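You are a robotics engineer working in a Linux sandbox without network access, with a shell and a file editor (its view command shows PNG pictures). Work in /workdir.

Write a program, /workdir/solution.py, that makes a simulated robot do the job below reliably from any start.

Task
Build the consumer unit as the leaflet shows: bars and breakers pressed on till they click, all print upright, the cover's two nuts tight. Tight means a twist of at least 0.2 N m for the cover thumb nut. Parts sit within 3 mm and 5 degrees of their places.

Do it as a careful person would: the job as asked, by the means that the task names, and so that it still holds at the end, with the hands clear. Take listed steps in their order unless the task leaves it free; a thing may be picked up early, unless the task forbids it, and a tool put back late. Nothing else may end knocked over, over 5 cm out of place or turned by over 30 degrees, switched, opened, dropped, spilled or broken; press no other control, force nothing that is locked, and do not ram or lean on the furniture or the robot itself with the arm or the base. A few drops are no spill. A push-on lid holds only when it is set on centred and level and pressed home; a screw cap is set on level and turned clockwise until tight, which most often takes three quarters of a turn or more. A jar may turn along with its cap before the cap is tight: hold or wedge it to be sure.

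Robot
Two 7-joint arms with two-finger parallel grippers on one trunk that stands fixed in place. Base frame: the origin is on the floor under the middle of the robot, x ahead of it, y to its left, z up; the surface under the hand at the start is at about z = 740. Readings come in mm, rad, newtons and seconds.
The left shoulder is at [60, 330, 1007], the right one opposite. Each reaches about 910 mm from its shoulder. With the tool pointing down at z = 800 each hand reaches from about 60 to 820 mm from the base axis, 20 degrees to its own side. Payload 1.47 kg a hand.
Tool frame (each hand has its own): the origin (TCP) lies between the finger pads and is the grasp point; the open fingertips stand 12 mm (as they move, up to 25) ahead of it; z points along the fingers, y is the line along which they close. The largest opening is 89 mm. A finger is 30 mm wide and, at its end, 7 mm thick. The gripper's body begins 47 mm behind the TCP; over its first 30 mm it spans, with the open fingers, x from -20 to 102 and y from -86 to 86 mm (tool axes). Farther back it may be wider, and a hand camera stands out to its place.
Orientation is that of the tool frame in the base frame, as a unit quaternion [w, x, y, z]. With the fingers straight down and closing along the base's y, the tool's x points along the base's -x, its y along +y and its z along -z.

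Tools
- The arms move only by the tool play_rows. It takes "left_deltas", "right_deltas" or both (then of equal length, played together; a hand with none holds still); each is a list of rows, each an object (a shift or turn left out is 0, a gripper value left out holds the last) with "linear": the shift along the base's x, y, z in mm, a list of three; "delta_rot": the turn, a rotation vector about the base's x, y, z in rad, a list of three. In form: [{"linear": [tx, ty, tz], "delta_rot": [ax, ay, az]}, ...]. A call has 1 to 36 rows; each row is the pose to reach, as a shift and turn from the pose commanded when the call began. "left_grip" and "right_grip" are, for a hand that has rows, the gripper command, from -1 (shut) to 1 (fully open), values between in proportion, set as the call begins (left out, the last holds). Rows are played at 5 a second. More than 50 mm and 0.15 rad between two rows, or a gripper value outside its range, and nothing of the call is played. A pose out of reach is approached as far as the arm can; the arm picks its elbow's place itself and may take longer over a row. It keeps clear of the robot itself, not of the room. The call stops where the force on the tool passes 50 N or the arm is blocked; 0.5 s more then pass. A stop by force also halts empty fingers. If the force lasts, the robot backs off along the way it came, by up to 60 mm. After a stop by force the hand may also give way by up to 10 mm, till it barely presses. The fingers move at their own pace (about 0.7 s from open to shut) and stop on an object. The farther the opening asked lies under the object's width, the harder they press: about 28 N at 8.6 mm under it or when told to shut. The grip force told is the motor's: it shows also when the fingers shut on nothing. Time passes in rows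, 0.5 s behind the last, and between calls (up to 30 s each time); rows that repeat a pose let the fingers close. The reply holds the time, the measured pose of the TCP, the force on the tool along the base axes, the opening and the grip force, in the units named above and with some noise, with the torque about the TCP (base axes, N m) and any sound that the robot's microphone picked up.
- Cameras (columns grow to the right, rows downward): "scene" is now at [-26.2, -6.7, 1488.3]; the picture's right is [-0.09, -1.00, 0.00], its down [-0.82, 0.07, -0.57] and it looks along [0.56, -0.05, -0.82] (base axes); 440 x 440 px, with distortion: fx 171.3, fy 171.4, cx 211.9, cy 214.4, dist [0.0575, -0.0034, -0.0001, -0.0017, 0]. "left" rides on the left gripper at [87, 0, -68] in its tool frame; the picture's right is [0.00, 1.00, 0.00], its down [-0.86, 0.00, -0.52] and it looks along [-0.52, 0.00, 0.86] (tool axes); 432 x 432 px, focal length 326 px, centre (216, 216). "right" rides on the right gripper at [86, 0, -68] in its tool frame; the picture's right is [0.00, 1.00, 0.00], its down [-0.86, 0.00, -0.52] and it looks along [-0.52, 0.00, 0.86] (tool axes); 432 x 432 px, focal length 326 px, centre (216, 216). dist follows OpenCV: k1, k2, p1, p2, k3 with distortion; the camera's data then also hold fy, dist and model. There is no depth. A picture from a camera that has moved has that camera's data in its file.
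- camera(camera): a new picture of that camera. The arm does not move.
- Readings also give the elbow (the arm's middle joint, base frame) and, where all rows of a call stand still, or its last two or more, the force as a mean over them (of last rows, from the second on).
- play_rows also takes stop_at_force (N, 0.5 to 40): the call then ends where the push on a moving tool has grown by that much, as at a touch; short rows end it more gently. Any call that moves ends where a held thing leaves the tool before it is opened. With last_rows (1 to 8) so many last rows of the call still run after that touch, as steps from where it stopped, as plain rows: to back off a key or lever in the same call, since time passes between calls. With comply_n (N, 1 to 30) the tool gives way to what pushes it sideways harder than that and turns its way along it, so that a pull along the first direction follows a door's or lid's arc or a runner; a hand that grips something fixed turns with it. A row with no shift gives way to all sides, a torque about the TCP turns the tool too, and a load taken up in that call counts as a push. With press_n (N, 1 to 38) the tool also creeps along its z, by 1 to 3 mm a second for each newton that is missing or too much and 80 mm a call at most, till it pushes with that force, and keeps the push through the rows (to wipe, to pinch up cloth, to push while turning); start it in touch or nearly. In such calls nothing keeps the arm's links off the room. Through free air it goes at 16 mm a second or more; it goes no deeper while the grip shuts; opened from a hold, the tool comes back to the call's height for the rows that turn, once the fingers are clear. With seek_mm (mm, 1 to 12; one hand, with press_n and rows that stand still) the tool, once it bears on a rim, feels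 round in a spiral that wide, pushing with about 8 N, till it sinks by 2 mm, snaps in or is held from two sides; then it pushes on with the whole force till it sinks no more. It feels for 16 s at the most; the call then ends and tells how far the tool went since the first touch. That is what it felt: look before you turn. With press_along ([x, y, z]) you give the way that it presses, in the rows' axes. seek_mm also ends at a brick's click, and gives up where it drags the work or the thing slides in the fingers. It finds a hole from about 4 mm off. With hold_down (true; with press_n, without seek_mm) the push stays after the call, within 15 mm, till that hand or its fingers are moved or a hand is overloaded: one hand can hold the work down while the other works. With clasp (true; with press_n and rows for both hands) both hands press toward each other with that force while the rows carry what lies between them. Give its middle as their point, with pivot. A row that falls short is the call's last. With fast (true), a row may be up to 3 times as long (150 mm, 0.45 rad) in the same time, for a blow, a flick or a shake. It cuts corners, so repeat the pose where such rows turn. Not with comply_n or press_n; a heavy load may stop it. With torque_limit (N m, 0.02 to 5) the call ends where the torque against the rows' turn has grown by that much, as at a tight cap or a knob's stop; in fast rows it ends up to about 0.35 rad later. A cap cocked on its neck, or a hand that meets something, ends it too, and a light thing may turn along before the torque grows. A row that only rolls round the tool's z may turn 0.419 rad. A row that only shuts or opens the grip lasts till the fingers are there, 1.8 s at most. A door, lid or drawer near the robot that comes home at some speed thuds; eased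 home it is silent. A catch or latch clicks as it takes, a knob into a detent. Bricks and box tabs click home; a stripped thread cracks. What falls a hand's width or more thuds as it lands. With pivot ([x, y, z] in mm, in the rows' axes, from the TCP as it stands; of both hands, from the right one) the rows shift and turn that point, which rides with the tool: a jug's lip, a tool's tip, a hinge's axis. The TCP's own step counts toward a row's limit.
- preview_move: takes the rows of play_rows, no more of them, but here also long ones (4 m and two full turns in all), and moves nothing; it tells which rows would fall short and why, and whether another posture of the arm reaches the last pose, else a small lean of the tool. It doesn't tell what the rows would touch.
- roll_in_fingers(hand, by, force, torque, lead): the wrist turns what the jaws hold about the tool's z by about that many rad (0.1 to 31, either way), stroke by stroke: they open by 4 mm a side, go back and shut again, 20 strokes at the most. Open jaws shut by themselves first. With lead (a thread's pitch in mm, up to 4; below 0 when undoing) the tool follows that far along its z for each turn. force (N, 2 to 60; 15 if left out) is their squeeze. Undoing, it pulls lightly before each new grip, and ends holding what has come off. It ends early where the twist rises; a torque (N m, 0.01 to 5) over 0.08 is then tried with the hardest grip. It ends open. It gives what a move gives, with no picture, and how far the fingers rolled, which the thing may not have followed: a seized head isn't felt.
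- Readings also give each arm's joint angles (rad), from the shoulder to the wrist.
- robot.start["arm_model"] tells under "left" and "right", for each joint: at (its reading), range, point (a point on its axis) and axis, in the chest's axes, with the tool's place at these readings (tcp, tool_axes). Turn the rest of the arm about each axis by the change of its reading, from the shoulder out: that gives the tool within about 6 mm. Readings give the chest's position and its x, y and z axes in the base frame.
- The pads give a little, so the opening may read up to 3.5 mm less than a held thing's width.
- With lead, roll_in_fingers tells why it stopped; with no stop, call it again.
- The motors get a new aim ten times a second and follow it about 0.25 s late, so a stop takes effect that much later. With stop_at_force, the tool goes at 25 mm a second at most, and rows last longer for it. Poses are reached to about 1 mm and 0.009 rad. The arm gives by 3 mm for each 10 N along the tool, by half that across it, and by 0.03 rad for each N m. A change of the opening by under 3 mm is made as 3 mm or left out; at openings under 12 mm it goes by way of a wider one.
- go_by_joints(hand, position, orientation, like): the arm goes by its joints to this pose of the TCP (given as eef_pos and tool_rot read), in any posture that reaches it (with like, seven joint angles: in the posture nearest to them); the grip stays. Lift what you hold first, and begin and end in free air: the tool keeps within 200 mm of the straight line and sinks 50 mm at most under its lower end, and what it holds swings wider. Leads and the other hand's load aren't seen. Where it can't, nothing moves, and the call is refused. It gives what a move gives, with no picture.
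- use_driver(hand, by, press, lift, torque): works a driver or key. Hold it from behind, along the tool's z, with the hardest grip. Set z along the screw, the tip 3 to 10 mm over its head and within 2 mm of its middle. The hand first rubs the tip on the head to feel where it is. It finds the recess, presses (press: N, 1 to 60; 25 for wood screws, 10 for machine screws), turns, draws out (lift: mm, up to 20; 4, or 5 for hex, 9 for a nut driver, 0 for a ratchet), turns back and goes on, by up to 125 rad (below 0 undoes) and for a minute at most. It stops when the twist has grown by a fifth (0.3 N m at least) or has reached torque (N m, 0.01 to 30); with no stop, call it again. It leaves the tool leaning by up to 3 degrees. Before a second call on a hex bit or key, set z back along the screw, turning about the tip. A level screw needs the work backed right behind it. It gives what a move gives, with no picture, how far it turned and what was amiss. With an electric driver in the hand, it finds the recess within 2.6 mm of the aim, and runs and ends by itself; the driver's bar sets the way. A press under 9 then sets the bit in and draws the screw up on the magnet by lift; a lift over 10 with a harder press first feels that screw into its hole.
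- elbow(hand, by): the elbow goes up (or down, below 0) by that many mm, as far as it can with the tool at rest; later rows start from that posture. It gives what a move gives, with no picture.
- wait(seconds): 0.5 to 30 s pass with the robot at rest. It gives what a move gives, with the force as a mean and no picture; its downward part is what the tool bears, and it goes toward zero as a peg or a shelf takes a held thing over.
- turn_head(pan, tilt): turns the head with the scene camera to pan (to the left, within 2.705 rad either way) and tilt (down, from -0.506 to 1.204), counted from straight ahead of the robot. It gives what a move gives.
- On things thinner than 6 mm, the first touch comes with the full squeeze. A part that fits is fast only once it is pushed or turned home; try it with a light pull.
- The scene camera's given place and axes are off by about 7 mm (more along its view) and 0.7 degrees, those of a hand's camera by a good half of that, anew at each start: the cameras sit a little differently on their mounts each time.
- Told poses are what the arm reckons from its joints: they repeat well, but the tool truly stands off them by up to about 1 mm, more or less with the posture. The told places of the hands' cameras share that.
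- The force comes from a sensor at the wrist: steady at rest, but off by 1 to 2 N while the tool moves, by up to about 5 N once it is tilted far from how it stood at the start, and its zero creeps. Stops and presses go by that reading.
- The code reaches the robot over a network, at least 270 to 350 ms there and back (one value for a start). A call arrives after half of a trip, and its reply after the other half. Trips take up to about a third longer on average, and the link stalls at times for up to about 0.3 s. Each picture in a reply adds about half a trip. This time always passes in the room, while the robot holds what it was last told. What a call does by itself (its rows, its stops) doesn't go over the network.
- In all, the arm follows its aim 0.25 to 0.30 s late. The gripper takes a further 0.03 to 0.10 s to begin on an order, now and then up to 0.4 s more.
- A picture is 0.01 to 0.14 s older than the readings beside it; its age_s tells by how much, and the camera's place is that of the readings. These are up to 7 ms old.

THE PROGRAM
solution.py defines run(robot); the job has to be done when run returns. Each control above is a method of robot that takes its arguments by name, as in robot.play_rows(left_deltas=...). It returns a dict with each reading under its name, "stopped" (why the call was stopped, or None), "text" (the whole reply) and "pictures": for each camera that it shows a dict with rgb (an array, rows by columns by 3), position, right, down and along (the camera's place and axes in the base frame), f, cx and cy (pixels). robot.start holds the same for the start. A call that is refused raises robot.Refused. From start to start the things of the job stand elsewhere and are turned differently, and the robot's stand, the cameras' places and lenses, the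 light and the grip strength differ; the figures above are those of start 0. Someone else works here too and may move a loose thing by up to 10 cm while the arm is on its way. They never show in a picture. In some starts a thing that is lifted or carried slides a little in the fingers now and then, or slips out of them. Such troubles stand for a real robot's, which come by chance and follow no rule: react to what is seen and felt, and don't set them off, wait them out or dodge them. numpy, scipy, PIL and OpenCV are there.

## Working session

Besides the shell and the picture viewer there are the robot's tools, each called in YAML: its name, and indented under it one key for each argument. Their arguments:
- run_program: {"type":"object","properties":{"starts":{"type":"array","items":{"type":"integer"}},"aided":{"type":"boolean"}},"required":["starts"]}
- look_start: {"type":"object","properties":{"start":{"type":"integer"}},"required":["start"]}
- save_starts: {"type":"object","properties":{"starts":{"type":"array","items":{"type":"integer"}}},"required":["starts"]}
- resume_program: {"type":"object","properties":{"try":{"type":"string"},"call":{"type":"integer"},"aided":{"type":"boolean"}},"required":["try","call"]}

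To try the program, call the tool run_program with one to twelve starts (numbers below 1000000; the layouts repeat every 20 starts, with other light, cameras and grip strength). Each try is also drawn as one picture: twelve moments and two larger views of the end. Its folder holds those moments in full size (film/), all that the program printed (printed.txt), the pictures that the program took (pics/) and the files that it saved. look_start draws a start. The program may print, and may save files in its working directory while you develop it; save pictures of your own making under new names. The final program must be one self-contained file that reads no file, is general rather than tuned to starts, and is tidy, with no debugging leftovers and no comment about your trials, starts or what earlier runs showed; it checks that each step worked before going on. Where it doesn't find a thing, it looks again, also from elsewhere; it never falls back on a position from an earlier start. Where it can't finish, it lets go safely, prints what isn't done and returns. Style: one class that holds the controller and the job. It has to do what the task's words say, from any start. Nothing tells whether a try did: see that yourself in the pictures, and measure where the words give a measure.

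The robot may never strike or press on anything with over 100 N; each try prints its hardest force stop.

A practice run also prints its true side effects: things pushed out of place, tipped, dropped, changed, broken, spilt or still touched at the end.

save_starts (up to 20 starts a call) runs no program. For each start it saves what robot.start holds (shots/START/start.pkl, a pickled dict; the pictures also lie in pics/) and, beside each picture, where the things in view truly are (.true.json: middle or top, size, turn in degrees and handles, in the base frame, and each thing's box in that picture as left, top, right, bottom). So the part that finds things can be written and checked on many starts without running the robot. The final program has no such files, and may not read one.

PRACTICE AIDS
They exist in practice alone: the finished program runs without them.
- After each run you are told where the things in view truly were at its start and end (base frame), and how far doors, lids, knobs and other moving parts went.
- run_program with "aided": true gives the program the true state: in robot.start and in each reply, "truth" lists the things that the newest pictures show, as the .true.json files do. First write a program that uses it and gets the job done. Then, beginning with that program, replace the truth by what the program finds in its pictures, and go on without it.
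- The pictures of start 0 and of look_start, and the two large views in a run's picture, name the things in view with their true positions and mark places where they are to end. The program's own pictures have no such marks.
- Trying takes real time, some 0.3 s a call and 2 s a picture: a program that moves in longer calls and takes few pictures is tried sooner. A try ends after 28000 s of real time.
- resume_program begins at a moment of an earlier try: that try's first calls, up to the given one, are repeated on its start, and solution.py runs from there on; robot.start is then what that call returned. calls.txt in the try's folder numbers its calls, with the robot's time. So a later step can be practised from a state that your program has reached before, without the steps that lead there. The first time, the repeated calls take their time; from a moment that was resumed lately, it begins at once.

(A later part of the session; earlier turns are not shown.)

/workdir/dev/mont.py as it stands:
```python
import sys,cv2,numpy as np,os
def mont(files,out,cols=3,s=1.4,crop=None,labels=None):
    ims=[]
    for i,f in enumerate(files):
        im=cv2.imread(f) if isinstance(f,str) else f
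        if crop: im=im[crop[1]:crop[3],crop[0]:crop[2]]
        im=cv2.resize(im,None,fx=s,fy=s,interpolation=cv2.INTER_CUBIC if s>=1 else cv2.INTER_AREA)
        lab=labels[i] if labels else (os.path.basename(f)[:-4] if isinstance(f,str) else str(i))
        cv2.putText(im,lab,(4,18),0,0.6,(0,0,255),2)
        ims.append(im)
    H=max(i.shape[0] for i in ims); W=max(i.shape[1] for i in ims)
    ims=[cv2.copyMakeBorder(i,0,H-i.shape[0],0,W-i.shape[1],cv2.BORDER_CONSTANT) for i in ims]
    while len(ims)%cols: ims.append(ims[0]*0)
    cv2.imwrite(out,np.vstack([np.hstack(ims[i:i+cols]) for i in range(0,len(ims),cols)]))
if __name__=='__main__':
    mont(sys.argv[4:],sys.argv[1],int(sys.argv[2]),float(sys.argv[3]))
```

```bash
cd /workdir; cat src/p5* src/p6*
```

```text
    # ------------------------------------------------------------ finding things

    @staticmethod
    def view(eye, target, heading):
        """The tool pose at which the camera looks at a target with the picture's top toward a heading."""
        along = unit(target - eye)
        right = unit(np.cross(along, heading))
        return frame(np.stack(np.broadcast_arrays(right, np.cross(along, right), along), -1), eye) @ inverse(CAMERA)

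    def survey(self, offset=(0, 0), lean=0.0):
        """Pictures of the whole table from above."""
        shots = []
        for hand, inner, outer in (("left", 100, 400), ("right", -200, -500)):
            for x, y in ((400, inner), (700, inner), (700, outer), (400, outer)):
                eye = np.array([x + offset[0], y + offset[1], self.table + 420])
                with contextlib.suppress(RuntimeError, self.robot.Refused):
                    self.go_to(hand, self.view(eye, eye + (lean, 0, -1), X))
                    shots.append(self.shoot(hand))
        return shots

    def look_at(self, hand, target, distance, count, leans=(0.25, 0.55)):
        """Pictures of a place from viewpoints that differ as much as the arm allows."""
        compass = turn(Z, np.arange(8) * np.pi / 4)
        eyes = target + distance * (compass[:, None] @ turn(Y, leans) @ Z).reshape(-1, 1, 3)
        tools = self.view(eyes, target, compass @ X).reshape(-1, 4, 4)
        cost, postures = self.reach(hand, tools)
        cost[clearance(tools[:, None] @ self.hand_boxes(hand), self.obstacles(), 30) < 25] = np.inf
        shots = []
        while len(shots) < count and np.isfinite(cost).any():
            best = (cost + 0.05 * ((postures - self.joints(hand)) ** 2).sum(1)).argmin()
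            with contextlib.suppress(RuntimeError, self.robot.Refused):
                self.travel(hand, postures[best], tools[best])
                shots.append(self.shoot(hand))
                cost += 2 * (tools[:, :3, :3] * tools[best, :3, :3]).sum((1, 2)) + 8 * tools[:, :3, 2] @ tools[best, :3, 2]
            cost[best] = np.inf
        return shots

    def calibrate(self, shots):
        """Finds where the cameras sit, and the table's height, from views of the base and the open fingers."""
        def equations(shot, points, ways, reach, of_base):
            camera = self.camera(shot)
            rates, offsets, weights = self.edge_equations(shot, points, ways, reach)
            rows = np.zeros((len(rates), 3, 6))
            rows[:, 0] = of_base * self.motion_rows(rates, points, np.eye(3), pose[:3, 3])
            rows[:, 1 + HANDS.index(shot.hand)] = -self.motion_rows(rates, points, camera[:3, :3], camera[:3, 3])
            return rows.reshape(-1, 18), offsets, weights * (1 if of_base else 20)

        shape, drift, blends = self.shapes["base"], np.zeros(18), []
        for hand in HANDS:
            own = [shot for shot in shots if shot.hand == hand]
            blends.append(SimpleNamespace(hand=hand, tool=np.eye(4), lens=own[0].lens, level=1.0,
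                                          rgb=sum(shot.rgb / np.float32(shot.level) for shot in own) / len(own)))
        prior = np.array((30, 30, 1, 1e-5, 1e-5, 0.5) + 2 * (3, 3, 5, 0.01, 0.01, 0.01)) ** -2.0
        for turn_number, reach in enumerate((10, 10, 8, 6, 4, 9, 5, 3, 2, 2)):
            pose, solids = self.poses["base"], self.solids()
            points, ways = place(pose, shape.edges), rotate(pose[:3, :3], shape.edge_ways)
            found = [equations(shot, points[seen], ways[seen], reach, True)
                     for shot in shots if (seen := self.in_sight(shot, points, solids)).any()]
            if turn_number >= 5:
                found += [equations(blend, *finger_outline(self.width(blend.hand)), reach, False) for blend in blends]
            step = self.solve(*map(np.concatenate, zip(*found)), reach, prior, drift)
            drift += step
            self.poses["base"] = self.nudged(pose, step[:6], np.eye(3), pose[:3, 3])
            for hand, own in zip(HANDS, step[6:].reshape(2, 6)):
                self.mount[hand] = self.mount[hand] @ self.nudged(np.eye(4), own, np.eye(3), np.zeros(3))
        self.table = self.poses["base"][2, 3]

    def balance(self, shots):
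        """Takes each camera's colour cast from the white of the base."""
        shape = self.shapes["base"]
        white = place(self.poses["base"], shape.faces[shape.materials == "white"])
        for hand in HANDS:
            colours = [self.sample(shot, self.project(shot, white[seen])[0]) for shot in shots
                       if shot.hand == hand and (seen := self.in_sight(shot, white, self.solids())).any()]
            if colours:
                colours = np.concatenate(colours) + 1
                self.gains[hand] = np.median(colours.mean(1, keepdims=True) / colours, 0)

    def sightings(self, key, names, shots, views, area):
        """The poses in which things of one shape seem to rest, each with a score for every name."""
        shape, paints, others = self.shapes[key], {KINDS[name].paint for name in names}, self.solids()
        guesses = [pose for rest in shape.rests
                   for pose in self.propose(shape, rest, paints, views, area, 5 + len(names), 0.0)]
        if shape.box_edges and shape.twins == 1:
            guesses += [pose @ spin(Z, np.pi) for pose in guesses if pose[2, 2] > 0.9]
        found = []
        for pose in guesses:
            pose = self.fit(shape, pose, shots, others, reaches=(8, 5, 3, 2) if shape.radius > 100 else (4, 3, 2))
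            share, edges, match = self.judge(shape, pose, shots, others, paints)
            scores = {name: min(1, 2 * share) * edges * match[KINDS[name].paint] for name in names}
            found.append(SimpleNamespace(pose=pose, boxes=pose @ shape.boxes, scores=scores))
        return found

    def detect(self, names, shots, area):
        """Finds things in pictures, the large ones first, and notes their poses."""
        area = np.array(area, float)
        for name in names:
            self.poses.pop(name, None)
        for keys in (["base"], ["leaflet"], ["cover"], ["busbar", "terminal", "double", "single", "nut"]):
            weights, found = [self.view_weights(shot) for shot in shots], []
            views = functools.cache(functools.partial(self.overhead, shots, weights, area))
            for key in keys:
                wanted = [name for name in names if KINDS[name].shape == key]
                if wanted:
                    found += self.sightings(key, wanted, shots, views, area)
            taken, distinct = self.solids(), []
            for seen in sorted(found, key=lambda seen: -max(seen.scores.values())):
                if max(seen.scores.values()) > POOR_FIT and clearance(seen.boxes, taken) > -2.5:
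                    taken = np.concatenate([taken, seen.boxes])
                    distinct.append(seen)
            scores = np.array([[seen.scores.get(name, 0) for seen in distinct] for name in names])
            for i, j in zip(*linear_sum_assignment(scores, maximize=True)):
                if scores[i, j] > FAIR_FIT:
                    self.poses[names[i]] = distinct[j].pose
                    self.spots.append(place(distinct[j].pose, self.shape(names[i]).centre)[:2])

    def explore(self):
        """Finds the base and the leaflet, calibrates the cameras and finds the parts."""
        for hand in HANDS:
            self.open_to(hand, FULL_OPENING)
        shots = self.survey()
        self.detect(["base", "leaflet"], shots, WORKSPACE)
        centre = place(self.poses["base"], 20 * Z)
        close = [shot for hand in HANDS[::-1] for shot in self.look_at(hand, centre, 270, 4)]
        self.calibrate(shots + close)
        self.balance(shots + close)
        self.detect([name for name in KINDS if name != "base"], shots, WORKSPACE)

    def search(self):
        """Looks for the lost things where they were, and then all over the table."""
        for name, point in list(self.lost.items()):
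            target = np.array([point[0], point[1], self.table])
            free = [hand for hand in HANDS if hand not in self.held]
            hand = min(free, key=lambda h: length(self.arms[h].points[0] - target))
            if name not in self.poses:
                self.open_to(hand, FULL_OPENING)
                shots = self.look_at(hand, target, 340, 3, leans=(0.1, 0.35))
                self.detect([name], shots, (target[:2] - 220, target[:2] + 220))
        for offset, lean in (((0, 0), 0.0), ((-20, 60), 0.3)):
            missing = [name for name in self.lost if name not in self.poses]
            if missing:
                self.detect(missing, self.survey(offset, lean), WORKSPACE)
        self.lost.clear()

    def others(self, name):
        """The boxes of all things but one, at rest or in a hand."""
        return np.concatenate([self.solids(name)] + [self.tool(hand) @ held.pose @ self.shape(held.name).boxes
                                                     for hand, held in self.held.items() if held.name != name])

    def measure(self, name, guesses, shot, slack, axes=np.eye(3), shape=None):
        """Fits a thing to a close picture from several guesses.

        Gives the best pose, its score and the share of the thing that is in view.
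        """
        shape, paint, others, fits = shape or self.shape(name), KINDS[name].paint, self.others(name), []
        for guess in guesses:
            pose = self.fit(shape, guess, [shot], others, slack, axes, (8, 5, 3, 2, 2) if any(slack) else ())
            share, edges, match = self.judge(shape, pose, [shot], others, [paint])
            fits.append((pose, edges * np.sqrt(match[paint]), share))
        return max(fits, key=lambda fit: fit[1])

    def recheck(self, shot, wanted):
        """Refits a thing and its neighbours to a close picture; what is gone counts as lost."""
        centre = self.poses[wanted][:3, 3]
        for name, old in list(self.poses.items()):
            shape = self.shape(name)
            if name != "leaflet" and length(old[:3, 3] - centre) < shape.radius + 90:
                guess = shift((self.table - lowest(old @ shape.boxes)) * Z) @ old
                pose, score, share = self.measure(name, [guess], shot, NEAR_TABLE if name == wanted else ON_TABLE)
                if name != wanted and share < (0.6 if shape.radius < 100 else 0.3):
                    continue
                if score > FAIR_FIT:
                    self.poses[name] = pose
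                else:
                    self.lost[name] = self.poses.pop(name)[:3, 3]
        if self.lost:
            raise RuntimeError(", ".join(self.lost) + " no longer in place")

    def traced(self, shape, pose, shot):
        """A shape with only the edges that a picture shows well, moved to just where it shows them."""
        points, ways = place(pose, shape.edges), rotate(pose[:3, :3], shape.edge_ways)
        rates, offsets, weights = self.edge_equations(shot, points, ways, 2)
        keep = (weights > 0.6) & self.in_sight(shot, points, pose @ shape.boxes)
        points = points + rates * (offsets / np.maximum(dot(rates, rates), 1e-6))[:, None]
        points += 1.5 * unit(self.camera(shot)[:3, 3] - points)
        return SimpleNamespace(**{**vars(shape), "edges": place(inverse(pose), points[keep]),
                                  "edge_ways": shape.edge_ways[keep]})

    def slid_poses(self, hand):
        """Poses that the part in a hand may have slid to, turning between the pads."""
        held = self.held[hand]
        contact = place(held.pose, held.grasp.contacts[0])
        return np.array([self.tool(hand) @ shift((x, 0, z)) @ spin(Y, angle, contact) @ held.pose
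                         for angle in (0, 0.12, -0.12, 0.25, -0.25) for x in (0, 4, -4, 8, -8) for z in (0, 4, -4, 8)])

    def track(self, hand):
        """Looks whether the part has slid in the fingers, and notes how it lies now; gives the picture."""
        shot = self.shoot(hand)
        held, axes = self.held[hand], shot.tool[:3, :3]
        steady = self.measure(held.name, [shot.tool @ held.pose], shot, (0,), axes, held.shape)[1]
        pose, score, _ = self.measure(held.name, self.slid_poses(hand), shot, IN_HAND, axes, held.shape)
        if score < POOR_FIT:
            raise RuntimeError("it cannot be made out in the fingers")
        if score > 1.15 * steady:
            held.pose = inverse(shot.tool) @ pose
        return shot

    # ------------------------------------------------------------ choosing grasps

    def grasps(self, name):
        shape = self.shape(name)
        shape.grasps = shape.grasps or make_grasps(shape)
        return shape.grasps

    def held_grasp(self, hand):
        """The grasp in which a hand really has its part."""
        held = self.held[hand]
        return SimpleNamespace(**{**vars(held.grasp), "tools": inverse(held.pose)[None]})

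    def seats(self, name):
        """The poses, in the base's frame, in which a part fits its place."""
        twins = self.shape(name).twins
        return frame(turn(Z, np.arange(twins) * 2 * np.pi / twins), KINDS[name].seat)

    @staticmethod
    def over_seat(name, tools):
        return shift(max(CARRY_HEIGHT - KINDS[name].seat[2], 45) * Z) @ tools

    @staticmethod
    def stood_off(tools):
        return tools @ shift(-STAND_OFF * Z)

    @staticmethod
    def finger_room(tools, widths, gap, obstacles, cap=5.0):
        """How far the gripper stays from obstacles, both gripping and opened by a gap a side."""
        room = np.zeros(len(tools))
        for width in np.unique(widths):
            boxes = np.concatenate([gripper_boxes(width)[:2], gripper_boxes(min(width + 2 * gap, FULL_OPENING))])
            room[widths == width] = clearance(tools[widths == width, None] @ boxes, obstacles, cap)
        return room

    def hold_costs(self, name, grasps, pose, seating=False):
        """What speaks against each grasp on a thing at a pose: a leaning tool and want of room."""
        tools = pose @ grasps.tools
        lean = 1 + tools[:, 2, 2]
        cost = np.where(lean < 0.55, grasps.costs + (14 if seating else 3) * lean, np.inf)
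        if seating:
            off_centre = dot(grasps.contacts, np.cross(grasps.tools[:, :3, 1], Z))
            cost += (off_centre / 8) ** 2
        usable = np.isfinite(cost)
        room = self.finger_room(tools[usable], grasps.widths[usable], 2.5, self.obstacles(name))
        needed = 0.8 if len(tools) > 1 else -0.5
        cost[usable] += np.where(room > needed, ((5 - room) / 4) ** 2, np.inf)
        return cost

    def with_reach(self, hand, grasps, pose, cost, hover):
        """Keeps the best grasp of each group and adds what it costs a hand to get there."""
        order = np.argsort(cost)[:np.isfinite(cost).sum()]
        leaders = order[np.unique(grasps.groups[order], return_index=True)[1]]
        tools, total = pose @ grasps.tools[leaders], np.full(len(cost), np.inf)
        total[leaders] = cost[leaders] + self.reach(hand, tools, hover(tools))[0]
        return total

    def seat_costs(self, hand, name, grasps, before=0.0):
        """For each of a part's seats and each grasp, what it costs a hand to put the part there."""
        costs = []
        for seat in self.poses["base"] @ self.seats(name):
            cost = before + self.hold_costs(name, grasps, seat, seating=True)
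            costs.append(self.with_reach(hand, grasps, seat, cost, functools.partial(self.over_seat, name)))
        return np.array(costs)

    def plan_meeting(self, name, grips):
        """The cost of, and a pose for, a thing in the air that both hands hold at given tool poses."""
        left, right = (place(grips[hand], -200 * Z) for hand in HANDS)
        middle = (grips["left"][:3, 3] + grips["right"][:3, 3]) / 2
        across = unit(left - right)
        ahead = unit(np.cross(across, left + right - 2 * middle) + 1e-6)
        own = frame(squared(np.stack([ahead, across, np.cross(ahead, across)], 1)), middle)
        attitudes = [turn(Z, yaw) @ turn(X, roll) @ turn(Y, pitch)
                     for yaw, roll, pitch in itertools.product((-0.5, 0, 0.5), (-0.35, 0, 0.35), (0, -0.5))]
        spots = np.array(list(itertools.product((380, 480), (-100, 30, 160), [self.table + 170])))
        poses = (frame(np.array(attitudes)[:, None], spots) @ inverse(own)).reshape(-1, 4, 4)
        beside_base = abs(place(inverse(self.poses["base"]), place(poses, middle))[:, :2]) - (118, 100)
        cost = 0.02 * np.clip(70 - beside_base.max(1), 0, 100)
        obstacles, arms = self.obstacles(name), {}
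        for hand in HANDS:
            tools = poses @ grips[hand]
            cost[clearance(tools[:, None] @ gripper_boxes(FULL_OPENING), obstacles, 25) < 25] = np.inf
            extra, postures = self.reach(hand, tools, self.stood_off(tools))
            cost, arms[hand] = cost + 0.5 * extra, self.forward(hand, postures)[1]
        for best in np.argsort(cost)[:10]:
            if np.isfinite(cost[best]) and clearance(arms["left"][best], arms["right"][best]) > 15:
                return cost[best], poses[best]
        return np.inf, None

    def plan_hand_over(self, giver, name, grasps, costs):
        """The best way to pass a part on for seating: cost, the giver's grasp, the taker's, the part's pose."""
        taker, finals, pairs = OTHER[giver], self.grasps(name), []
        firsts = np.argsort(costs)[:min(np.isfinite(costs).sum(), 60)]
        seating = self.seat_costs(taker, name, finals).min(0) if len(firsts) else np.zeros(0)
        for final in np.argsort(seating)[:min(np.isfinite(seating).sum(), 10)]:
            boxes = gripper_boxes(min(finals.widths[final] + 12, FULL_OPENING))
            boxes = np.concatenate([finals.tools[final] @ shift(-back * Z) @ boxes for back in (0, 35)])
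            room = np.minimum(*(self.finger_room(grasps.tools[firsts] @ shift(-back * Z), grasps.widths[firsts],
                                                 5, boxes, 15) for back in (0, 35)))
            total = costs[firsts] + seating[final] + np.where(room > 3, ((15 - room) / 10) ** 2, np.inf)
            pairs += [(total[k], firsts[k], final) for k in np.argsort(total)[:2] if np.isfinite(total[k])]
        best = np.inf, None, None, None
        for cost, first, final in sorted(pairs)[:8]:
            if cost + HAND_OVER_COST + 0.3 < best[0]:
                extra, pose = self.plan_meeting(name, {giver: grasps.tools[first], taker: finals.tools[final]})
                if cost + HAND_OVER_COST + extra < best[0]:
                    best = cost + HAND_OVER_COST + extra, first, subset(finals, final), pose
        return best

    def plan_pick(self, name):
        """The hand and the grasp with which to take a part off the table.

        It goes to its place in that grasp, or after a hand-over, or else to a handier spot.
        """
        grasps, pose, plans = self.grasps(name), self.poses[name], []
        picking = self.hold_costs(name, grasps, pose)
        for hand in HANDS:
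            alone = self.with_reach(hand, grasps, pose, picking, self.stood_off)
            if np.isfinite(alone.min()):
                plans.append((alone.min() + 50, hand, alone.argmin()))
                for cost in self.seat_costs(hand, name, grasps, picking):
                    cost = self.with_reach(hand, grasps, pose, cost, self.stood_off)
                    plans.append((cost.min(), hand, cost.argmin()))
                if name in BARS + MODULES and min(plans)[0] > alone.min() + HAND_OVER_COST + 1:
                    cost, first = self.plan_hand_over(hand, name, grasps, alone)[:2]
                    plans.append((cost, hand, first or 0))
        if not plans:
            raise RuntimeError("no hand can get a hold of it")
        _, hand, index = min(plans)
        return hand, subset(grasps, index)

    def plan_put_down(self, hand):
        """A pose on bare table for what a hand holds, as handy for both hands as can be."""
        held, spots = self.held[hand], np.array(self.spots)
        shape, grasp = self.shape(held.name), self.held_grasp(hand)
        spots = np.unique(np.round((spots[:, None] + spots).reshape(-1, 2) / 60), axis=0) * 30
        rests = np.array([self.lying(shape, rest, yaw=yaw) for rest in shape.rests for yaw in np.arange(8) * np.pi / 4])
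        rests = rests[(rests @ grasp.tools)[:, 2, 2] < -0.45]
        poses = (shift(np.pad(spots, ((0, 0), (0, 1))))[:, None] @ rests).reshape(-1, 4, 4)
        tools, centres = poses @ grasp.tools, place(poses, shape.centre)
        room = clearance(poses[:, None] @ shape.boxes, self.solids(), 40)
        farthest = np.max([length(centres - self.arms[h].points[0]) for h in HANDS], 0)
        cost = np.where(room > 8, (40 - room) / 10 + abs(farthest - 620) / 50 + 3 * (poses[:, 2, 2] < 0.5)
                        + 3 * tools[:, 2, 2] + np.maximum(380 - centres[:, 0], 0) / 30, np.inf)
        best = np.argsort(cost)[:min(np.isfinite(cost).sum(), 400)]
        best = best[self.finger_room(tools[best], grasp.widths.repeat(len(best)), 4, self.obstacles()) > -0.5]
        cost = cost[best] + self.reach(hand, tools[best], shift(CARRY_HEIGHT * Z) @ tools[best])[0]
        if not np.isfinite(cost).any():
            raise RuntimeError("there is no place to put it down")
        return poses[best[cost.argmin()]]
```

```bash
cd /workdir; cat src/p7*; cat dev/hooks.py dev/hooks2.py; cat dev/lg.sh dev/ed.py dev/sh.py mk.sh
```

```text
    # ------------------------------------------------------------ handling the parts

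    def close_on(self, hand, name, grasp, pose, first_shot, slack):
        """Glides from the stand-off to a grasp, feeling its way, and grips; notes how the part is held."""
        tool, opening, shape = pose @ grasp.tools[0], self.width(hand), self.shape(name)
        self.glide(hand, tool @ shift(-0.9 * STAND_OFF * Z))
        self.glide(hand, tool, stop_at_force=7, step=5)
        gripped = apart(self.tool(hand), tool)[0] < 3
        if gripped:
            self.settle(hand, tool, within=1.0)
            self.open_to(hand, 0)
            gripped = abs(self.width(hand) - grasp.widths[0] + 1) < 3
        if not gripped:
            self.open_to(hand, opening)
            self.nudge(hand, -STAND_OFF * tool[:3, 2])
            raise RuntimeError("the fingers did not get hold of it")
        shot = self.shoot(hand)
        pose = self.fit(shape, pose, [first_shot, shot], self.others(name), slack, reaches=(6, 4, 3, 2, 2))
        off = inverse(shot.tool) @ pose @ grasp.tools[0]
        pose = frame(turn(Y, turn_vector(off[:3, :3])[1]), off[:3, 3] * (1, 0, 1)) @ inverse(grasp.tools[0])
        self.held[hand] = SimpleNamespace(name=name, pose=pose, grasp=grasp,
                                          shape=self.traced(shape, shot.tool @ pose, shot))

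    def let_go(self, hand, gap=2.5):
        """Opens the fingers a little; gives the part's name and pose."""
        held = self.held.pop(hand)
        pose = self.tool(hand) @ held.pose
        self.open_to(hand, held.grasp.widths[0] + 2 * gap)
        return held.name, pose

    def pick(self, name):
        hand, grasp = self.plan_pick(name)
        planned, gaps = self.poses[name] @ grasp.tools, (8, 5, 2.5)
        rooms = np.array([self.finger_room(planned, grasp.widths, gap, self.solids(name), 3)[0] for gap in gaps])
        self.open_to(hand, grasp.widths[0] + 2 * gaps[np.argmax(rooms >= rooms[-1] - 0.1)])
        self.go_to(hand, self.stood_off(planned[0]), planned[0])
        shot = self.shoot(hand)
        self.recheck(shot, name)
        distance, angle = apart(self.poses[name] @ grasp.tools[0], planned[0])
        if distance > 12 or angle > 0.2 or not np.isfinite(self.hold_costs(name, grasp, self.poses[name])[0]):
            raise RuntimeError("it has to be taken in another way")
        self.close_on(hand, name, grasp, self.poses[name], shot, NEAR_TABLE)
        del self.poses[name]
        self.nudge(hand, CARRY_HEIGHT * Z, step=15)
        self.track(hand)

    def hand_over(self, giver, grasp, pose):
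        taker, held = OTHER[giver], self.held[giver]
        self.open_to(taker, grasp.widths[0] + 12)
        self.go_to(giver, pose @ inverse(held.pose))
        self.track(giver)
        tool = self.tool(giver) @ held.pose @ grasp.tools[0]
        self.go_to(taker, self.stood_off(tool), tool, make_way=False)
        shot = self.shoot(taker)
        seen, score, _ = self.measure(held.name, self.slid_poses(giver)[:20], shot, IN_THE_AIR)
        if score < POOR_FIT:
            raise RuntimeError("it cannot be made out in the fingers")
        giver_boxes = self.tool(giver) @ gripper_boxes(self.width(giver))
        if self.finger_room(seen @ grasp.tools, grasp.widths, 6, giver_boxes)[0] < 0:
            raise RuntimeError("it has slid into the way")
        self.close_on(taker, held.name, grasp, seen, shot, IN_THE_AIR)
        self.let_go(giver, gap=5)
        self.nudge(giver, -STAND_OFF * self.tool(giver)[:3, 2])
        self.track(taker)

    def put_down(self, hand):
        tool = self.plan_put_down(hand) @ inverse(self.held[hand].pose)
        self.go_to(hand, shift(CARRY_HEIGHT * Z) @ tool, tool)
        self.glide(hand, shift(-2 * Z) @ tool, stop_at_force=3, step=5)
        name, self.poses[name] = self.let_go(hand, gap=4)
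        self.poses[name][2, 3] += self.table - lowest(self.poses[name] @ self.shape(name).boxes)
        self.nudge(hand, CARRY_HEIGHT * Z)

    def pass_on(self, hand):
        """Takes a held part to its place, or to the other hand, or back to the table."""
        name, grasp = self.held[hand].name, self.held_grasp(hand)
        costs, meeting = self.seat_costs(hand, name, grasp)[:, 0], [np.inf]
        if name in BARS + MODULES and costs.min() > HAND_OVER_COST + 3:
            meeting = self.plan_hand_over(hand, name, grasp, np.zeros(1))
        if meeting[0] + 1 < costs.min():
            self.hand_over(hand, *meeting[2:])
        elif np.isfinite(costs.min()):
            self.seat(hand, self.seats(name)[costs.argmin()])
        else:
            self.put_down(hand)

    # ------------------------------------------------------------ building

    def seat(self, hand, seat):
        """Lowers the held part to its place, steered by pictures of it and the base, and leaves it there."""
        held = self.held[hand]
        name, entry = held.name, self.shape(held.name).entry * Z
        aside = -3 * X * (name in MODULES)

        def goal(offset=0 * Z):
            return self.poses["base"] @ shift(offset) @ seat @ inverse(held.pose)

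        def look():
            self.recheck(self.track(hand), "base")
            if not np.isfinite(self.hold_costs(name, self.held_grasp(hand), self.poses["base"] @ seat, True)[0]):
                raise RuntimeError("it has slid too far in the fingers")

        def height():
            return self.tool(hand)[2, 3] - goal()[2, 3]

        self.go_to(hand, self.over_seat(name, goal(aside)), goal())
        look()
        self.settle(hand, self.over_seat(name, goal(aside)), held.pose[:3, 3], within=1.2)
        if self.glide(hand, goal(aside + entry), stop_at_force=7, step=5):
            raise RuntimeError("it met something on its way down")
        look()
        self.settle(hand, goal(entry), held.pose[:3, 3])
        self.clicked = False
        self.glide(hand, goal(-2 * Z), stop_at_force=4, step=3)
        snaps = name in BARS + MODULES
        self.push(hand, 10 if snaps else 3)
        if height() > (6.5 if snaps else 2.5):
            self.push(hand, 10, seek_mm=3)
        home = height() < (6.5 if snaps else 2.5)
        if home and snaps:
            self.press_home(hand)
        self.push(hand, 1)
        if not home:
            raise RuntimeError("it does not go down to its place")
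        self.let_go(hand)
        self.glide(hand, self.over_seat(name, self.tool(hand)), step=15)
        self.confirm(hand, name, seat)

    def push(self, hand, newtons, **options):
        """Presses straight down with a force, and gives way to the sides."""
        options = options or {"comply_n": 1.5}
        self.nudge(hand, (0, 0, 0), hold=6, press_n=newtons, press_along=[0, 0, -1], **options)

    def press_home(self, hand):
        """Presses harder and harder till there is a click, then eases off gently."""
        used = []
        for newtons in (18, 25, 32, 38, 38):
            if not self.clicked:
                self.push(hand, newtons)
                used.append(newtons - 12)
        for newtons in sorted(set(used), reverse=True):
            self.push(hand, newtons)

    def confirm(self, hand, name, seat):
        shot = self.shoot(hand)
        self.recheck(shot, "base")
        pose, score, _ = self.measure(name, [self.poses["base"] @ seat], shot, IN_SEAT)
        if name in NUTS:
            self.tighten(name)
        self.add(name)

    def add(self, name):
        self.done.append(name)
        self.shapes["base"] = base_shape([
            (KINDS[part].paint if material == "paint" else material, shift(KINDS[part].seat) @ b)
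            for part in self.done if part not in NUTS for material, b in self.shape(part).parts])

    def tighten(self, name):
        """Turns a nut down its stud in short strokes, with the fingers set off to clear the modules."""
        half, outward = 0.68, np.sign(KINDS[name].seat[0]) * X
        stud = KINDS[name].seat * (1, 1, 0) + (RIM + 9.5 + finger_tip(NUT_WIDTH)) * Z
        holds = frame(turn(Z, [0, np.pi]) @ turn(X, np.pi), stud + 10 * outward)
        strokes = spin(Z, [half, 0, -half], stud) @ holds[:, None]
        tools = self.poses["base"] @ strokes
        plans = []
        for hand, flip in itertools.product(HANDS, range(2)):
            cost, postures = self.reach(hand, tools[flip], shift(50 * Z) @ tools[flip])
            if clearance(tools[flip][:, None] @ gripper_boxes(NUT_WIDTH + 6), self.obstacles("base")).min() > 3:
                plans.append((cost.sum() + 5 * np.ptp(postures[:, 6]), hand, flip))
        _, hand, flip = min(plans)
        self.open_to(hand, NUT_WIDTH + 6)
        self.go_to(hand, shift(50 * Z) @ tools[flip, 1], tools[flip, 1])
        self.recheck(self.shoot(hand), "base")
        first, middle, last = self.poses["base"] @ strokes[flip]
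        axis = place(inverse(holds[flip]), stud)
        self.settle(hand, shift(50 * Z) @ middle, within=0.8)
        if self.glide(hand, middle, stop_at_force=7, step=5):
            raise RuntimeError("the fingers met something")
        for _ in range(50):
            self.twist(hand, first, axis, NUT_WIDTH + 5, fast=True, roll=0.35)
            stopped = self.twist(hand, shift(-Z) @ last, axis, 0, torque_limit=TIGHT, roll=0.14)
            if stopped:
                break
        self.open_to(hand, NUT_WIDTH + 5)
        self.twist(hand, middle, axis, NUT_WIDTH + 5)
        self.nudge(hand, 60 * Z)
        self.shoot(hand)

    def twist(self, hand, goal, point, opening, **options):
        """Sets the fingers, then turns the tool to a goal about a point that rides with it."""
        now = self.tool(hand)
        return self.nudge(hand, place(goal, point) - place(now, point), turn_vector(goal[:3, :3] @ now[:3, :3].T),
                          delay=3, pivot=(now[:3, :3] @ point).tolist(), **self.grip(hand, opening), **options)

    def back_off(self):
        """Lifts the hands clear of the things on the table."""
        for hand in HANDS:
            rise = self.table + CARRY_HEIGHT - lowest(self.tool(hand) @ self.hand_boxes(hand))
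            if rise > 10:
                self.nudge(hand, rise * Z, step=15)

    def install(self, name):
        """Works on a part till it is in place; gives the last trouble if that fails."""
        troubles = []
        for _ in range(30):
            if name in self.done or len(troubles) > 8:
                break
            try:
                if troubles:
                    self.back_off()
                holder = next((hand for hand, held in self.held.items() if held.name == name), None)
                if self.lost:
                    self.search()
                elif holder:
                    self.pass_on(holder)
                elif name in self.poses:
                    self.pick(name)
                else:
                    raise RuntimeError("it was not found")
            except (RuntimeError, self.robot.Refused) as trouble:
                troubles.append(str(trouble))
        return troubles

    def build(self):
        if "base" not in self.poses:
            self.explore()
        for name in BARS + MODULES + ("cover",) + NUTS:
            troubles = self.install(name)
            if name not in self.done:
                print(f"Not done: {name} ({troubles[-1:]}) and what follows it.")
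                break
        for hand in HANDS:
            self.park(hand)


def run(robot):
    Builder(robot).build()


# ================= development hooks (not part of the final program) =================
import os as _os, pickle as _pickle, time as _time, traceback as _tb, sys as _sys
_LOG = None
def log(*a):
    global _LOG
    if _LOG is None: _LOG = open('log.txt', 'w', buffering=1)
    _LOG.write(' '.join(np.array2string(x, precision=2, suppress_small=True, max_line_width=250) if isinstance(x, np.ndarray) else ('%.3f' % x if isinstance(x, float) else str(x)) for x in a) + '\n')
def pose6(p): return np.r_[p[:3, 3], np.degrees(turn_vector(p[:3, :3]))]
class _Proxy:
    def __init__(s, robot):
        s._r = robot; s.start = robot.start; s.Refused = robot.Refused; s.n = 0; s.truth = None; s.t = 0
    def __getattr__(s, name):
        f = getattr(s._r, name)
        def g(**kw):
            s.n += 1
            try: r = f(**kw)
            except s.Refused as e:
                log('  #%d' % s.n, name, 'REFUSED', str(e)[:200]); raise
            if 'truth' in r: s.truth = r['truth']
            if name == 'wait' and kw['seconds'] == 0.5: s.t = r['time_s']
            elif name != 'camera':
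                h = kw.get('hand') or ('left' if 'left_deltas' in kw else 'right')
                d = ''
                if name == 'play_rows':
                    rows = kw[h + '_deltas']; d = '%dx %s %s' % (len(rows), np.round(rows[-1]['linear'], 1), np.round(rows[-1]['delta_rot'], 3))
                    d += ' ' + ' '.join('%s=%s' % (k, np.round(v, 2)) for k, v in kw.items() if not k.endswith('_deltas'))
                ex = [l for l in r['text'].split('\n') if l and not l.startswith(('left_', 'right_', 'chest', 'head', 'time_s', 'left joints', 'right joints', 'truth'))]
                s.t = r['time_s']
                log('  #%d t%.0f' % (s.n, r['time_s']), h[0], name[:4], d, '->', r[h + '_eef_pos'], 'F', r.get(h + '_mean force') or r[h + '_force'], 'T', r[h + '_wrist_torque'], 'w', r[h + '_width'], r[h + '_joint angles'] if name != 'play_rows' else '', ' | '.join(ex)[:300])
            return r
        return g
def _wrap(name, after=None, before=None):
    f = getattr(Builder, name, None)
    if f is None: return
    def g(self, *a, **k):
        if before: before(self, *a, **k)
        t = _time.process_time()
        try: r = f(self, *a, **k)
        except Exception as e:
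            log('!!', name, type(e).__name__, str(e)[:200]); raise
        if after: after(self, r, _time.process_time() - t, *a, **k)
        return r
    setattr(Builder, name, g)
def snapshot(self):
    return {k: v for k, v in self.__dict__.items() if k not in ('robot', 'shapes')}
def _shot(self, shot, t, hand):
    _os.makedirs('rec', exist_ok=True)
    shot.n = self.robot.n
    d = dict(vars(shot)); d['rgb'] = d['rgb'].astype(np.uint8)
    st = snapshot(self); st['state'] = {k: v for k, v in st['state'].items() if k != 'pictures'}
    _pickle.dump((d, st, self.robot.truth), open('rec/%04d.pkl' % shot.n, 'wb'))
    log('  #%d shot' % shot.n, hand)
_wrap('shoot', _shot)
_wrap('calibrate', lambda s, r, t, *a: log('calibrated cpu', t, 'table', s.table, 'base', pose6(s.poses['base']), 'L', pose6(inverse(CAMERA)@s.mount['left']), s.gains['left'], 'R', pose6(inverse(CAMERA)@s.mount['right']), s.gains['right']))
_wrap('detect', lambda s, r, t, names, shots, *a, **k: log('detect cpu', t, [x.n for x in shots], 'missing', [n for n in names if n not in s.poses], {n: np.round(pose6(s.poses[n])[:3]).tolist() for n in names if n in s.poses}))
exec(open('/workdir/dev/hooks2.py').read())
def run(robot):
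    p = _Proxy(robot); t = _time.time()
    try:
        dev_run(p)
    except Exception:
        log(_tb.format_exc()); print(_tb.format_exc()[-600:])
    log('END sim %.0f real %.0f cpu %.0f calls %d' % (p.t, _time.time() - t, _time.process_time(), p.n))
def _measured(s, r, t, name, guesses, shot, slack, *a, **k):
    g = guesses[0]; d = inverse(g) @ r[0]
    if name == s._want or len(guesses) > 1 or r[1] < 0.4 and r[2] > 0.3 or slack != ON_TABLE: log('    measure', name, len(guesses), 'score', float(r[1]), 'share', float(r[2]), 'moved', pose6(d), *(['cpu', t] if t > 0.3 else []))
_wrap('measure', _measured)
Builder._want = None
def _begin(kind):
    def f(s, *a, **k):
        _os.makedirs('snap', exist_ok=True)
        st = snapshot(s); st['state'] = None
        _pickle.dump(st, open('snap/%04d.pkl' % s.robot.n, 'wb'))
        log('==', kind, '@%d' % s.robot.n, *[x for x in a if isinstance(x, str)], [h.name for h in s.held.values()])
    return f
for _n in ('pick', 'pass_on', 'search', 'tighten'): _wrap(_n, before=_begin(_n))
for _n in ('seat', 'hand_over', 'put_down', 'press_home', 'confirm'): _wrap(_n, before=lambda s, *a, _n=_n, **k: log(' --', _n, *[x for x in a if isinstance(x, str)], *([a[1][:3, 3]] if _n == 'press' else [])))
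def _planned(s, r, t, name):
    g = r[1]; T = s.poses[name] @ g.tools[0]
    log('    plan', r[0], 'w', float(g.widths[0]), 'lean', float(np.degrees(np.arccos(np.clip(-T[2, 2], -1, 1)))), 'tip', place(g.tools[0], finger_tip(g.widths[0]) * Z), 'cpu', t)
_wrap('plan_pick', _planned)
_wrap('add', lambda s, r, t, name: log('DONE', name, 't', float(s.robot.t)))
_wrap('close_on', lambda s, r, t, hand, name, grasp, *a: log('    gripped off', pose6(s.held[hand].pose @ grasp.tools[0]), 'traced', len(s.held[hand].shape.edges)))
def restore(p, run, n):
    """a Builder in the state that a run's newest snapshot up to call n holds"""
    import glob
    start = p.start; p.start = _pickle.load(open('/workdir/shots/0/start.pkl', 'rb'))
    b = Builder(p); p.start = start
    f = [f for f in sorted(glob.glob('/workdir/runs/%s/snap/*.pkl' % run)) if int(f[-8:-4]) <= n][-1]
    b.__dict__.update(_pickle.load(open(f, 'rb'))); b.state = start; p.n = n
    done, b.done = b.done, []
    for d in done: b.add(d)
    return b
def dev_run(p):
    Builder(p).build()
if _os.path.exists('/workdir/dev/hooks3.py'): exec(open('/workdir/dev/hooks3.py').read())
#!/bin/sh
# lg.sh run_dir from to : the log between two call numbers, shortened
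awk -v a=$2 -v b=$3 '{ if (match($0,/^  #[0-9]+/)) n=substr($0,4,RLENGTH-3)+0; if (n>=a && n<=b) print }' /workdir/runs/$1/log.txt | grep -v " go_b" | sed -e 's/\[0\. 0\. 0\.\] //g' -e 's/press_along=\[[^]]*\]//' -e 's/; the commanded pose.*//' -e 's/stops so far: [0-9]*, the hardest at//' -e 's/stopped in row \([0-9]*\) ([a-z]* hand):/STOP\1/' -e 's/the force on the tool changed by as much as was asked/touch/' -e 's/  */ /g' -e 's/\([0-9]\.[0-9]\)[0-9]* *$/\1/' | cut -c1-${W:-190}
import glob
P={k:glob.glob(f'/workdir/src/p{k}*')[0] for k in range(1,8)}
def sub(k,a,b,n=1):
    f=P.get(k,k); s=open(f).read(); assert a in s,(f,a); open(f,'w').write(s.replace(a,b) if n==0 else s.replace(a,b,n))
def between(k,a,b,new):
    """replace from the start of a up to the start of b (None: the end)"""
    f=P.get(k,k); s=open(f).read(); i=s.index(a); j=len(s) if b is None else s.index(b,i+1); open(f,'w').write(s[:i]+new+s[j:])
"""sh.py run n1 n2 ... : shots with the state's model (as it was after the step) drawn over them"""
from off import *
b=builder(); run=sys.argv[1]; run=run if '/' in run else rundir(int(run)); ims=[]; ns=recs(run)
raw=os.environ.get('RAW'); S=float(os.environ.get('S',1.5))
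for n in map(int,sys.argv[2:]):
    shot,st,truth=rec(run,n); b.__dict__.update(st); done=list(b.done); b.done=[]; b.shapes['base']=base_shape()
    for d in done: b.add(d)
    ims.append(overlay(b,shot,[] if raw else items(b),S))
mont(ims,'/tmp/m.png',int(os.environ.get('C',3)),1,labels=sys.argv[2:])
#!/bin/sh
# mk.sh [final]: assemble solution.py from src/ (with the dev hooks unless "final")
cd /workdir
cat src/p*.py > solution.py
[ "$1" = final ] || cat dev/hooks.py >> solution.py
python -m py_compile solution.py && wc -l solution.py
```

```bash
cd /workdir; W=220 dev/lg.sh 016_start47 545 580; echo ......; W=220 dev/lg.sh 016_start49 335 375
```

```text
 #551 shot left
 measure light breaker 1 score 0.841 share 1.000 moved [ 0. -0. 0. 0. 0. -0.]
 measure light breaker 100 score 0.847 share 1.000 moved [ 0.02 0. -0.01 0. -0.07 0. ] cpu 0.5
 measure base 1 score 0.628 share 0.511 moved [ 0.1 -0.33 -0.05 -0. -0. -0.06]
 #552 t977 l play 12x [ 0.2 -0.4 -58.7] [ 0.001 -0.004 -0.003] stop_at_force=7 -> [418.1, -163.8, 841.5] F [0.1, -0.2, -1.1] T [0.01, 0.05, 0.01] w 45.2
 #554 shot left
 measure light breaker 1 score 0.773 share 0.780 moved [ 0. 0. 0. -0. -0. 0.]
 measure light breaker 100 score 0.778 share 0.780 moved [ 0.07 -0. 0.08 -0. -0.02 -0. ] cpu 0.4
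 measure base 1 score 0.573 share 0.399 moved [-0.11 0.57 0. 0. -0. -0.03]
 #555 t980 l play 2x [ 2.4 1.2 -0.4] [ 0. 0.004 -0.003] -> [419.2, -163.7, 841.9] F [-1.7, -0.6, -0.2] T [0.03, 0.14, 0.09] w 45.2
 #556 t982 l play 2x [ 1. 0.7 -0.2] [ 0.001 -0. 0.002] -> [419.6, -163.5, 842.1] F [-2.0, -1.4, -0.2] T [-0.06, 0.21, 0.1] w 45.2
 #557 t983 l play 2x [ 0.7 0.6 -0.4] [ 0.004 -0.001 0.002] -> [419.8, -162.4, 840.9] F [-3.3, -2.1, -1.2] T [-0.09, 0.27, 0.15] w 45.2
 #558 t984 l play 2x [ 0.5 -0.3 0.6] [-0.002 -0.002 -0.001] -> [419.8, -162.4, 840.9] F [-3.2, -1.5, -1.3] T [-0.08, 0.27, 0.15] w 45.2
 #559 t985 l play 2x [ 0.5 -0.3 0.6] [-0.002 -0.002 -0.001] -> [420.2, -162.7, 840.9] F [-3.8, -0.5, -2.1] T [-0.04, 0.35, 0.2] w 45.2
 #560 t988 l play 9x [ 0.3 -0.1 -26.3] [-0.006 -0.007 -0.001] stop_at_force=4 -> [420.5, -163.9, 831.1] F [-0.5, 0.0, -1.5] T [-0.02, 0.16, 0.06] w 45.200 STOP6 touch
 #561 t990 l play 7x press_n=10 comply_n=1.5 -> [420.2, -165.1, 820.1] F [-1.31, 0.84, 4.6] T [0.08, 0.08, 0.13] w 45.2
 -- press_home left
 #562 t992 l play 7x press_n=18 comply_n=1.5 -> [419.5, -165.0, 819.1] F [-1.69, 1.22, 14.62] T [0.4, 0.18, 0.07] w 45.2
 #563 t994 l play 7x press_n=25 comply_n=1.5 -> [419.3, -165.1, 819.0] F [-1.43, 1.28, 22.76] T [0.38, 0.09, -0.01] w 45.2
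 #564 t996 l play 7x press_n=32 comply_n=1.5 -> [419.7, -165.4, 818.4] F [-1.68, 1.61, 29.12] T [0.34, 0.02, 0.0] w 45.2
 #565 t999 l play 7x press_n=38 comply_n=1.5 -> [419.6, -165.3, 818.1] F [-1.31, 0.93, 35.5] T [0.45, 0.0, 0.0] w 45.2
 #566 t1001 l play 7x press_n=38 comply_n=1.5 -> [419.3, -165.5, 817.5] F [-0.8, 0.61, 36.48] T [0.45, 0.04, 0.0] w 45.2
 #567 t1002 l play 7x press_n=26 comply_n=1.5 -> [418.9, -164.7, 815.3] F [-0.24, 0.52, 35.46] T [-0.37, -0.01, -0.01] w 45.200 heard: snap | 58 N | STOP2 the force on the tool passed its limit at 58 N (the readings are 
 #568 t1004 l play 7x press_n=20 comply_n=1.5 -> [418.8, -165.2, 815.3] F [-2.6, 3.5, 14.84] T [-0.4, -0.05, -0.01] w 45.200 58 N
 #569 t1007 l play 7x press_n=13 comply_n=1.5 -> [418.5, -165.2, 815.3] F [0.33, -1.03, 13.3] T [-0.03, 0.08, 0.11] w 45.200 58 N
 #570 t1009 l play 7x press_n=6 comply_n=1.5 -> [419.1, -165.2, 815.2] F [1.03, -2.14, 6.04] T [-0.5, -0.08, 0.05] w 45.200 58 N
 #571 t1011 l play 7x press_n=1 comply_n=1.5 -> [419.3, -165.5, 815.3] F [1.51, -2.99, 1.55] T [-0.48, -0.06, 0.05] w 45.200 58 N
 #572 t1013 l play 1x left_grip=0.12 -> [419.2, -165.4, 815.1] F [0.26, -0.46, 0.03] T [0.01, 0.06, 0.03] w 50.400 58 N
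 #573 t1015 l play 6x [ 0. 0. 84.2] -> [418.0, -163.6, 897.4] F [0.0, -0.5, -0.5] T [0.08, 0.03, 0.03] w 50.400 58 N
 -- confirm left light breaker
 #575 shot left
 measure base 1 score 0.646 share 0.596 moved [ 0.17 -0.5 -0.03 -0. -0. 0.05]
 measure light breaker 1 score 0.729 share 0.663 moved [-0.71 -1.18 -0.51 -0.22 -0.16 0.58]
DONE light breaker t 1016.3
== pick @575 cover []
 plan right w 12.000 lean 0.000 tip [ 0. 42. 8.25] cpu 0.5
 #576 t1019 r play 1x right_grip=-0.37 -> [360.0, -470.1, 1039.9] F [0.02, 0.73, -0.16] T [-0.09, 0.05, 0.0] w 27.600 58 N
 #579 shot right
 measure cover 1 score 0.713 share 0.661 moved [-0.85 -0.62 -0. -0. -0. -0.03]
 #580 t1024 r play 1x [-1. 0.5 -7.8] [-0.003 0.003 -0.004] -> [429.4, -434.3, 842.4] F [0.1, 0.7, -0.2] T [-0.08, 0.04, 0.0] w 27.600 58 N
......
 #335 t584 l play 14x [-32.1 -56. -22.3] [ 0.002 -0.002 0.003] stop_at_force=7 -> [495.7, 186.3, 908.1] F [1.0, 2.9, 1.1] T [-0.01, -0.01, 0.07] w 56.8
 #336 t586 l play 1x left_grip=-1.0 -> [496.2, 187.6, 908.9] F [1.42, 4.34, 1.35] T [0.11, -0.01, 0.06] w 45.2
 #338 shot left
 gripped off [-0.03 0. -0.53 0. 0.05 0. ] traced 104
 #339 t589 r play 1x right_grip=1.0 -> [464.2, 130.5, 909.3] F [-0.65, -1.03, -1.17] T [-0.01, -0.07, -0.02] w 88.8
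 #340 t590 r play 3x [-12.5 -22.7 71.4] -> [451.6, 107.2, 979.5] F [-0.4, 0.3, -0.7] T [-0.03, -0.06, -0.01] w 88.8
 #342 shot left
 measure hob breaker 1 score 0.905 share 1.000 moved [ 0. 0. 0. -0. -0. 0.]
 measure hob breaker 100 score 0.911 share 1.000 moved [-0.01 0. -0.06 0. 0.03 0.01] cpu 0.5
== pass_on @342 left ['hob breaker']
 -- seat left
 #347 shot left
 measure hob breaker 1 score 0.820 share 1.000 moved [ 0. -0. 0. 0. -0. -0.]
 measure hob breaker 100 score 0.815 share 1.000 moved [ 0.01 0. -0.1 0. -0.12 0. ] cpu 0.4
 measure base 1 score 0.684 share 0.630 moved [ 1. -0.4 -0.1 -0. -0. 0.05]
 #348 t605 l play 12x [ -0.3 -0.2 -59.1] [-0.001 -0.001 0.001] stop_at_force=7 -> [491.0, -119.1, 841.6] F [-0.3, 0.3, -1.4] T [-0.04, -0.05, -0.01] w 45.2
 #350 shot left
 measure hob breaker 1 score 0.778 share 0.757 moved [-0. 0. 0. 0. -0. 0.]
 measure hob breaker 100 score 0.777 share 0.757 moved [0.04 0. 0.17 0. 0.04 0. ] cpu 0.4
 measure base 1 score 0.572 share 0.489 moved [-0.27 0.45 -0.09 -0. -0. 0.05]
 #351 t608 l play 2x [-0.4 -3.4 -0.1] [-0.001 -0.001 0.001] -> [490.6, -121.6, 841.5] F [-0.2, 2.4, -0.9] T [0.07, -0.04, -0.1] w 45.2
 #352 t610 l play 2x [ 0.1 -0.8 0. ] [-0.004 -0.002 0.004] -> [490.5, -121.5, 841.4] F [-0.5, 4.5, 0.0] T [0.16, 0.01, -0.19] w 45.2
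 #353 t611 l play 2x [ 0.2 -0.9 0.1] [-0.001 0.002 -0.001] -> [490.7, -122.1, 841.5] F [-1.2, 5.5, -0.2] T [0.25, 0.08, -0.24] w 45.2
 #354 t612 l play 2x [ 0.1 -0.4 0. ] [-0.005 0.001 0. ] -> [491.1, -121.8, 841.2] F [-0.4, 5.4, -0.3] T [0.32, 0.0, -0.24] w 45.2
 #355 t613 l play 2x [-0.3 -0.6 0.3] [-0.003 -0.003 -0.002] -> [491.3, -122.5, 841.3] F [-0.4, 6.3, -0.3] T [0.36, -0.02, -0.26] w 45.2
 #356 t615 l play 9x [ -0.5 -0.1 -26.7] [ 0.001 -0. 0.002] stop_at_force=4 -> [491.1, -122.8, 833.9] F [-0.4, 3.5, -0.7] T [0.02, 0.01, -0.1] w 45.200 STOP5 touch
 #357 t617 l play 7x press_n=10 comply_n=1.5 -> [491.2, -122.2, 819.6] F [-0.37, 3.64, 3.01] T [0.1, 0.09, 0.01] w 45.2
 -- press_home left
 #358 t620 l play 7x press_n=18 comply_n=1.5 -> [491.3, -121.3, 819.4] F [-1.73, 3.43, 14.71] T [-0.05, 0.24, -0.06] w 45.2
 #359 t622 l play 7x press_n=25 comply_n=1.5 -> [491.3, -121.2, 819.1] F [-1.38, 2.31, 22.11] T [-0.05, 0.14, 0.26] w 45.2
 #360 t624 l play 7x press_n=32 comply_n=1.5 -> [491.7, -120.8, 818.2] F [-1.79, 1.96, 29.12] T [-0.03, 0.5, 0.27] w 45.2
 #361 t626 l play 7x press_n=38 comply_n=1.5 -> [491.7, -120.8, 818.0] F [-1.71, 2.14, 35.56] T [0.0, 0.57, 0.32] w 45.2
 #362 t628 l play 7x press_n=38 comply_n=1.5 -> [490.5, -120.6, 815.5] F [-1.14, 1.93, 37.99] T [0.12, 0.31, -0.08] w 45.200 heard: snap | 61 N | STOP5 the force on the tool passed its limit at 61 N (the readings are fro
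 #363 t630 l play 7x press_n=26 comply_n=1.5 -> [490.5, -120.5, 815.5] F [-3.45, 4.37, 18.97] T [0.32, 0.98, -0.13] w 45.200 61 N
 #364 t632 l play 7x press_n=20 comply_n=1.5 -> [489.0, -119.3, 815.7] F [-0.76, 1.53, 20.1] T [0.19, 0.84, 0.01] w 45.200 61 N
 #365 t635 l play 7x press_n=13 comply_n=1.5 -> [487.3, -118.3, 816.0] F [-1.07, 0.49, 13.75] T [0.08, 0.56, 0.02] w 45.200 61 N
 #366 t637 l play 7x press_n=6 comply_n=1.5 -> [484.9, -117.5, 816.6] F [-0.66, -0.54, 6.69] T [-0.02, 0.28, -0.18] w 45.200 61 N
 #367 t639 l play 7x press_n=1 comply_n=1.5 -> [484.2, -116.8, 816.9] F [-0.73, -2.11, 1.61] T [0.01, 0.08, -0.25] w 45.200 61 N
 #368 t641 l play 1x left_grip=0.12 -> [484.2, -116.7, 816.7] F [0.01, -0.37, 0.07] T [0.01, 0.01, -0.02] w 50.500 61 N
 #369 t643 l play 6x [ 0. 0. 84.2] -> [484.8, -116.4, 900.8] F [-0.3, 0.1, -0.4] T [-0.03, -0.05, -0.02] w 50.500 61 N
 -- confirm left hob breaker
 #371 shot left
 measure base 1 score 0.538 share 0.850 moved [-0.08 -0.52 -0.12 -0. -0. 0. ]
 measure hob breaker 1 score 0.405 share 0.728 moved [ 0.66 -5.47 2.84 -4. 0.16 0.98]
DONE hob breaker t 644.7
== pick @371 oven breaker []
 plan right w 80.000 lean 0.000 tip [-3.65 0. 6.5 ] cpu 1.0
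 #372 t648 r play 1x right_grip=1.0 -> [360.4, -470.1, 1040.2] F [-0.27, -0.05, -0.33] T [0.0, -0.05, 0.01] w 88.800 61 N
```

```bash
cd /workdir; ls runs/016_start49 | head -30; cat runs/016_start49/printed.txt | head -40; cat dev/off.py
```

```text
calls.txt
film
film.png
log.txt
pics
printed.txt
rec
snap
solution.py
Not done: cover (['it does not go down to its place']) and what follows it.
"""offline access to the program's code and to recorded runs"""
import os; os.environ['OMP_NUM_THREADS']=os.environ['OPENBLAS_NUM_THREADS']='1'
import sys,pickle,glob,time
sys.path.insert(0,'/workdir/dev')
from mont import mont
exec(compile(''.join(open(f).read() for f in sorted(glob.glob('/workdir/src/p*.py'))),'/workdir/solution.py','exec'))
np.set_printoptions(precision=2,suppress=True,linewidth=200)
def pose6(p): return np.r_[p[:3, 3], np.degrees(turn_vector(p[:3, :3]))]
_B=None
def builder(s=0):
    global _B
    r=SimpleNamespace(start=pickle.load(open(f'/workdir/shots/{s}/start.pkl','rb')),Refused=KeyError)
    b=Builder(r)
    if _B: b.shapes=_B.shapes
    _B=b
    return b
def rec(run,n):
    d,st,truth=pickle.load(open(f'{run}/rec/{n:04d}.pkl','rb')); d['rgb']=d['rgb'].astype('f4')
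    if 'told' in d:
        d['tool']=d['told']@inverse(CAMERA); st['mount']={h:CAMERA@m for h,m in st['mount'].items()}
    return SimpleNamespace(**d),st,truth
def recs(run): return [int(os.path.basename(f)[:-4]) for f in sorted(glob.glob(run+'/rec/*.pkl'))]
def rundir(s): return sorted(glob.glob(f'/workdir/runs/*_start{s}'))[-1]
def overlay(b,shot,items,s=2):
    im=cv2.resize(shot.rgb.astype(np.uint8)[:,:,::-1].copy(),None,fx=s,fy=s,interpolation=cv2.INTER_CUBIC)
    if not items: return im
    sol=np.concatenate([p@sh.boxes for sh,p in items])
    for sh,p in items:
        P=place(p,sh.edges); P=P[b.in_sight(shot,P,sol)]
        for u in b.project(shot,P)[0]: cv2.circle(im,tuple(int(v) for v in ((u+.5)*s-.5)*16),12,(255,0,255),-1,cv2.LINE_AA,4)
    return im
def items(b):
    it=[(b.shape(n),p) for n,p in b.poses.items()]
    return it+[(b.shape(v.name),b.tool(h)@v.pose) for h,v in b.held.items()]
```

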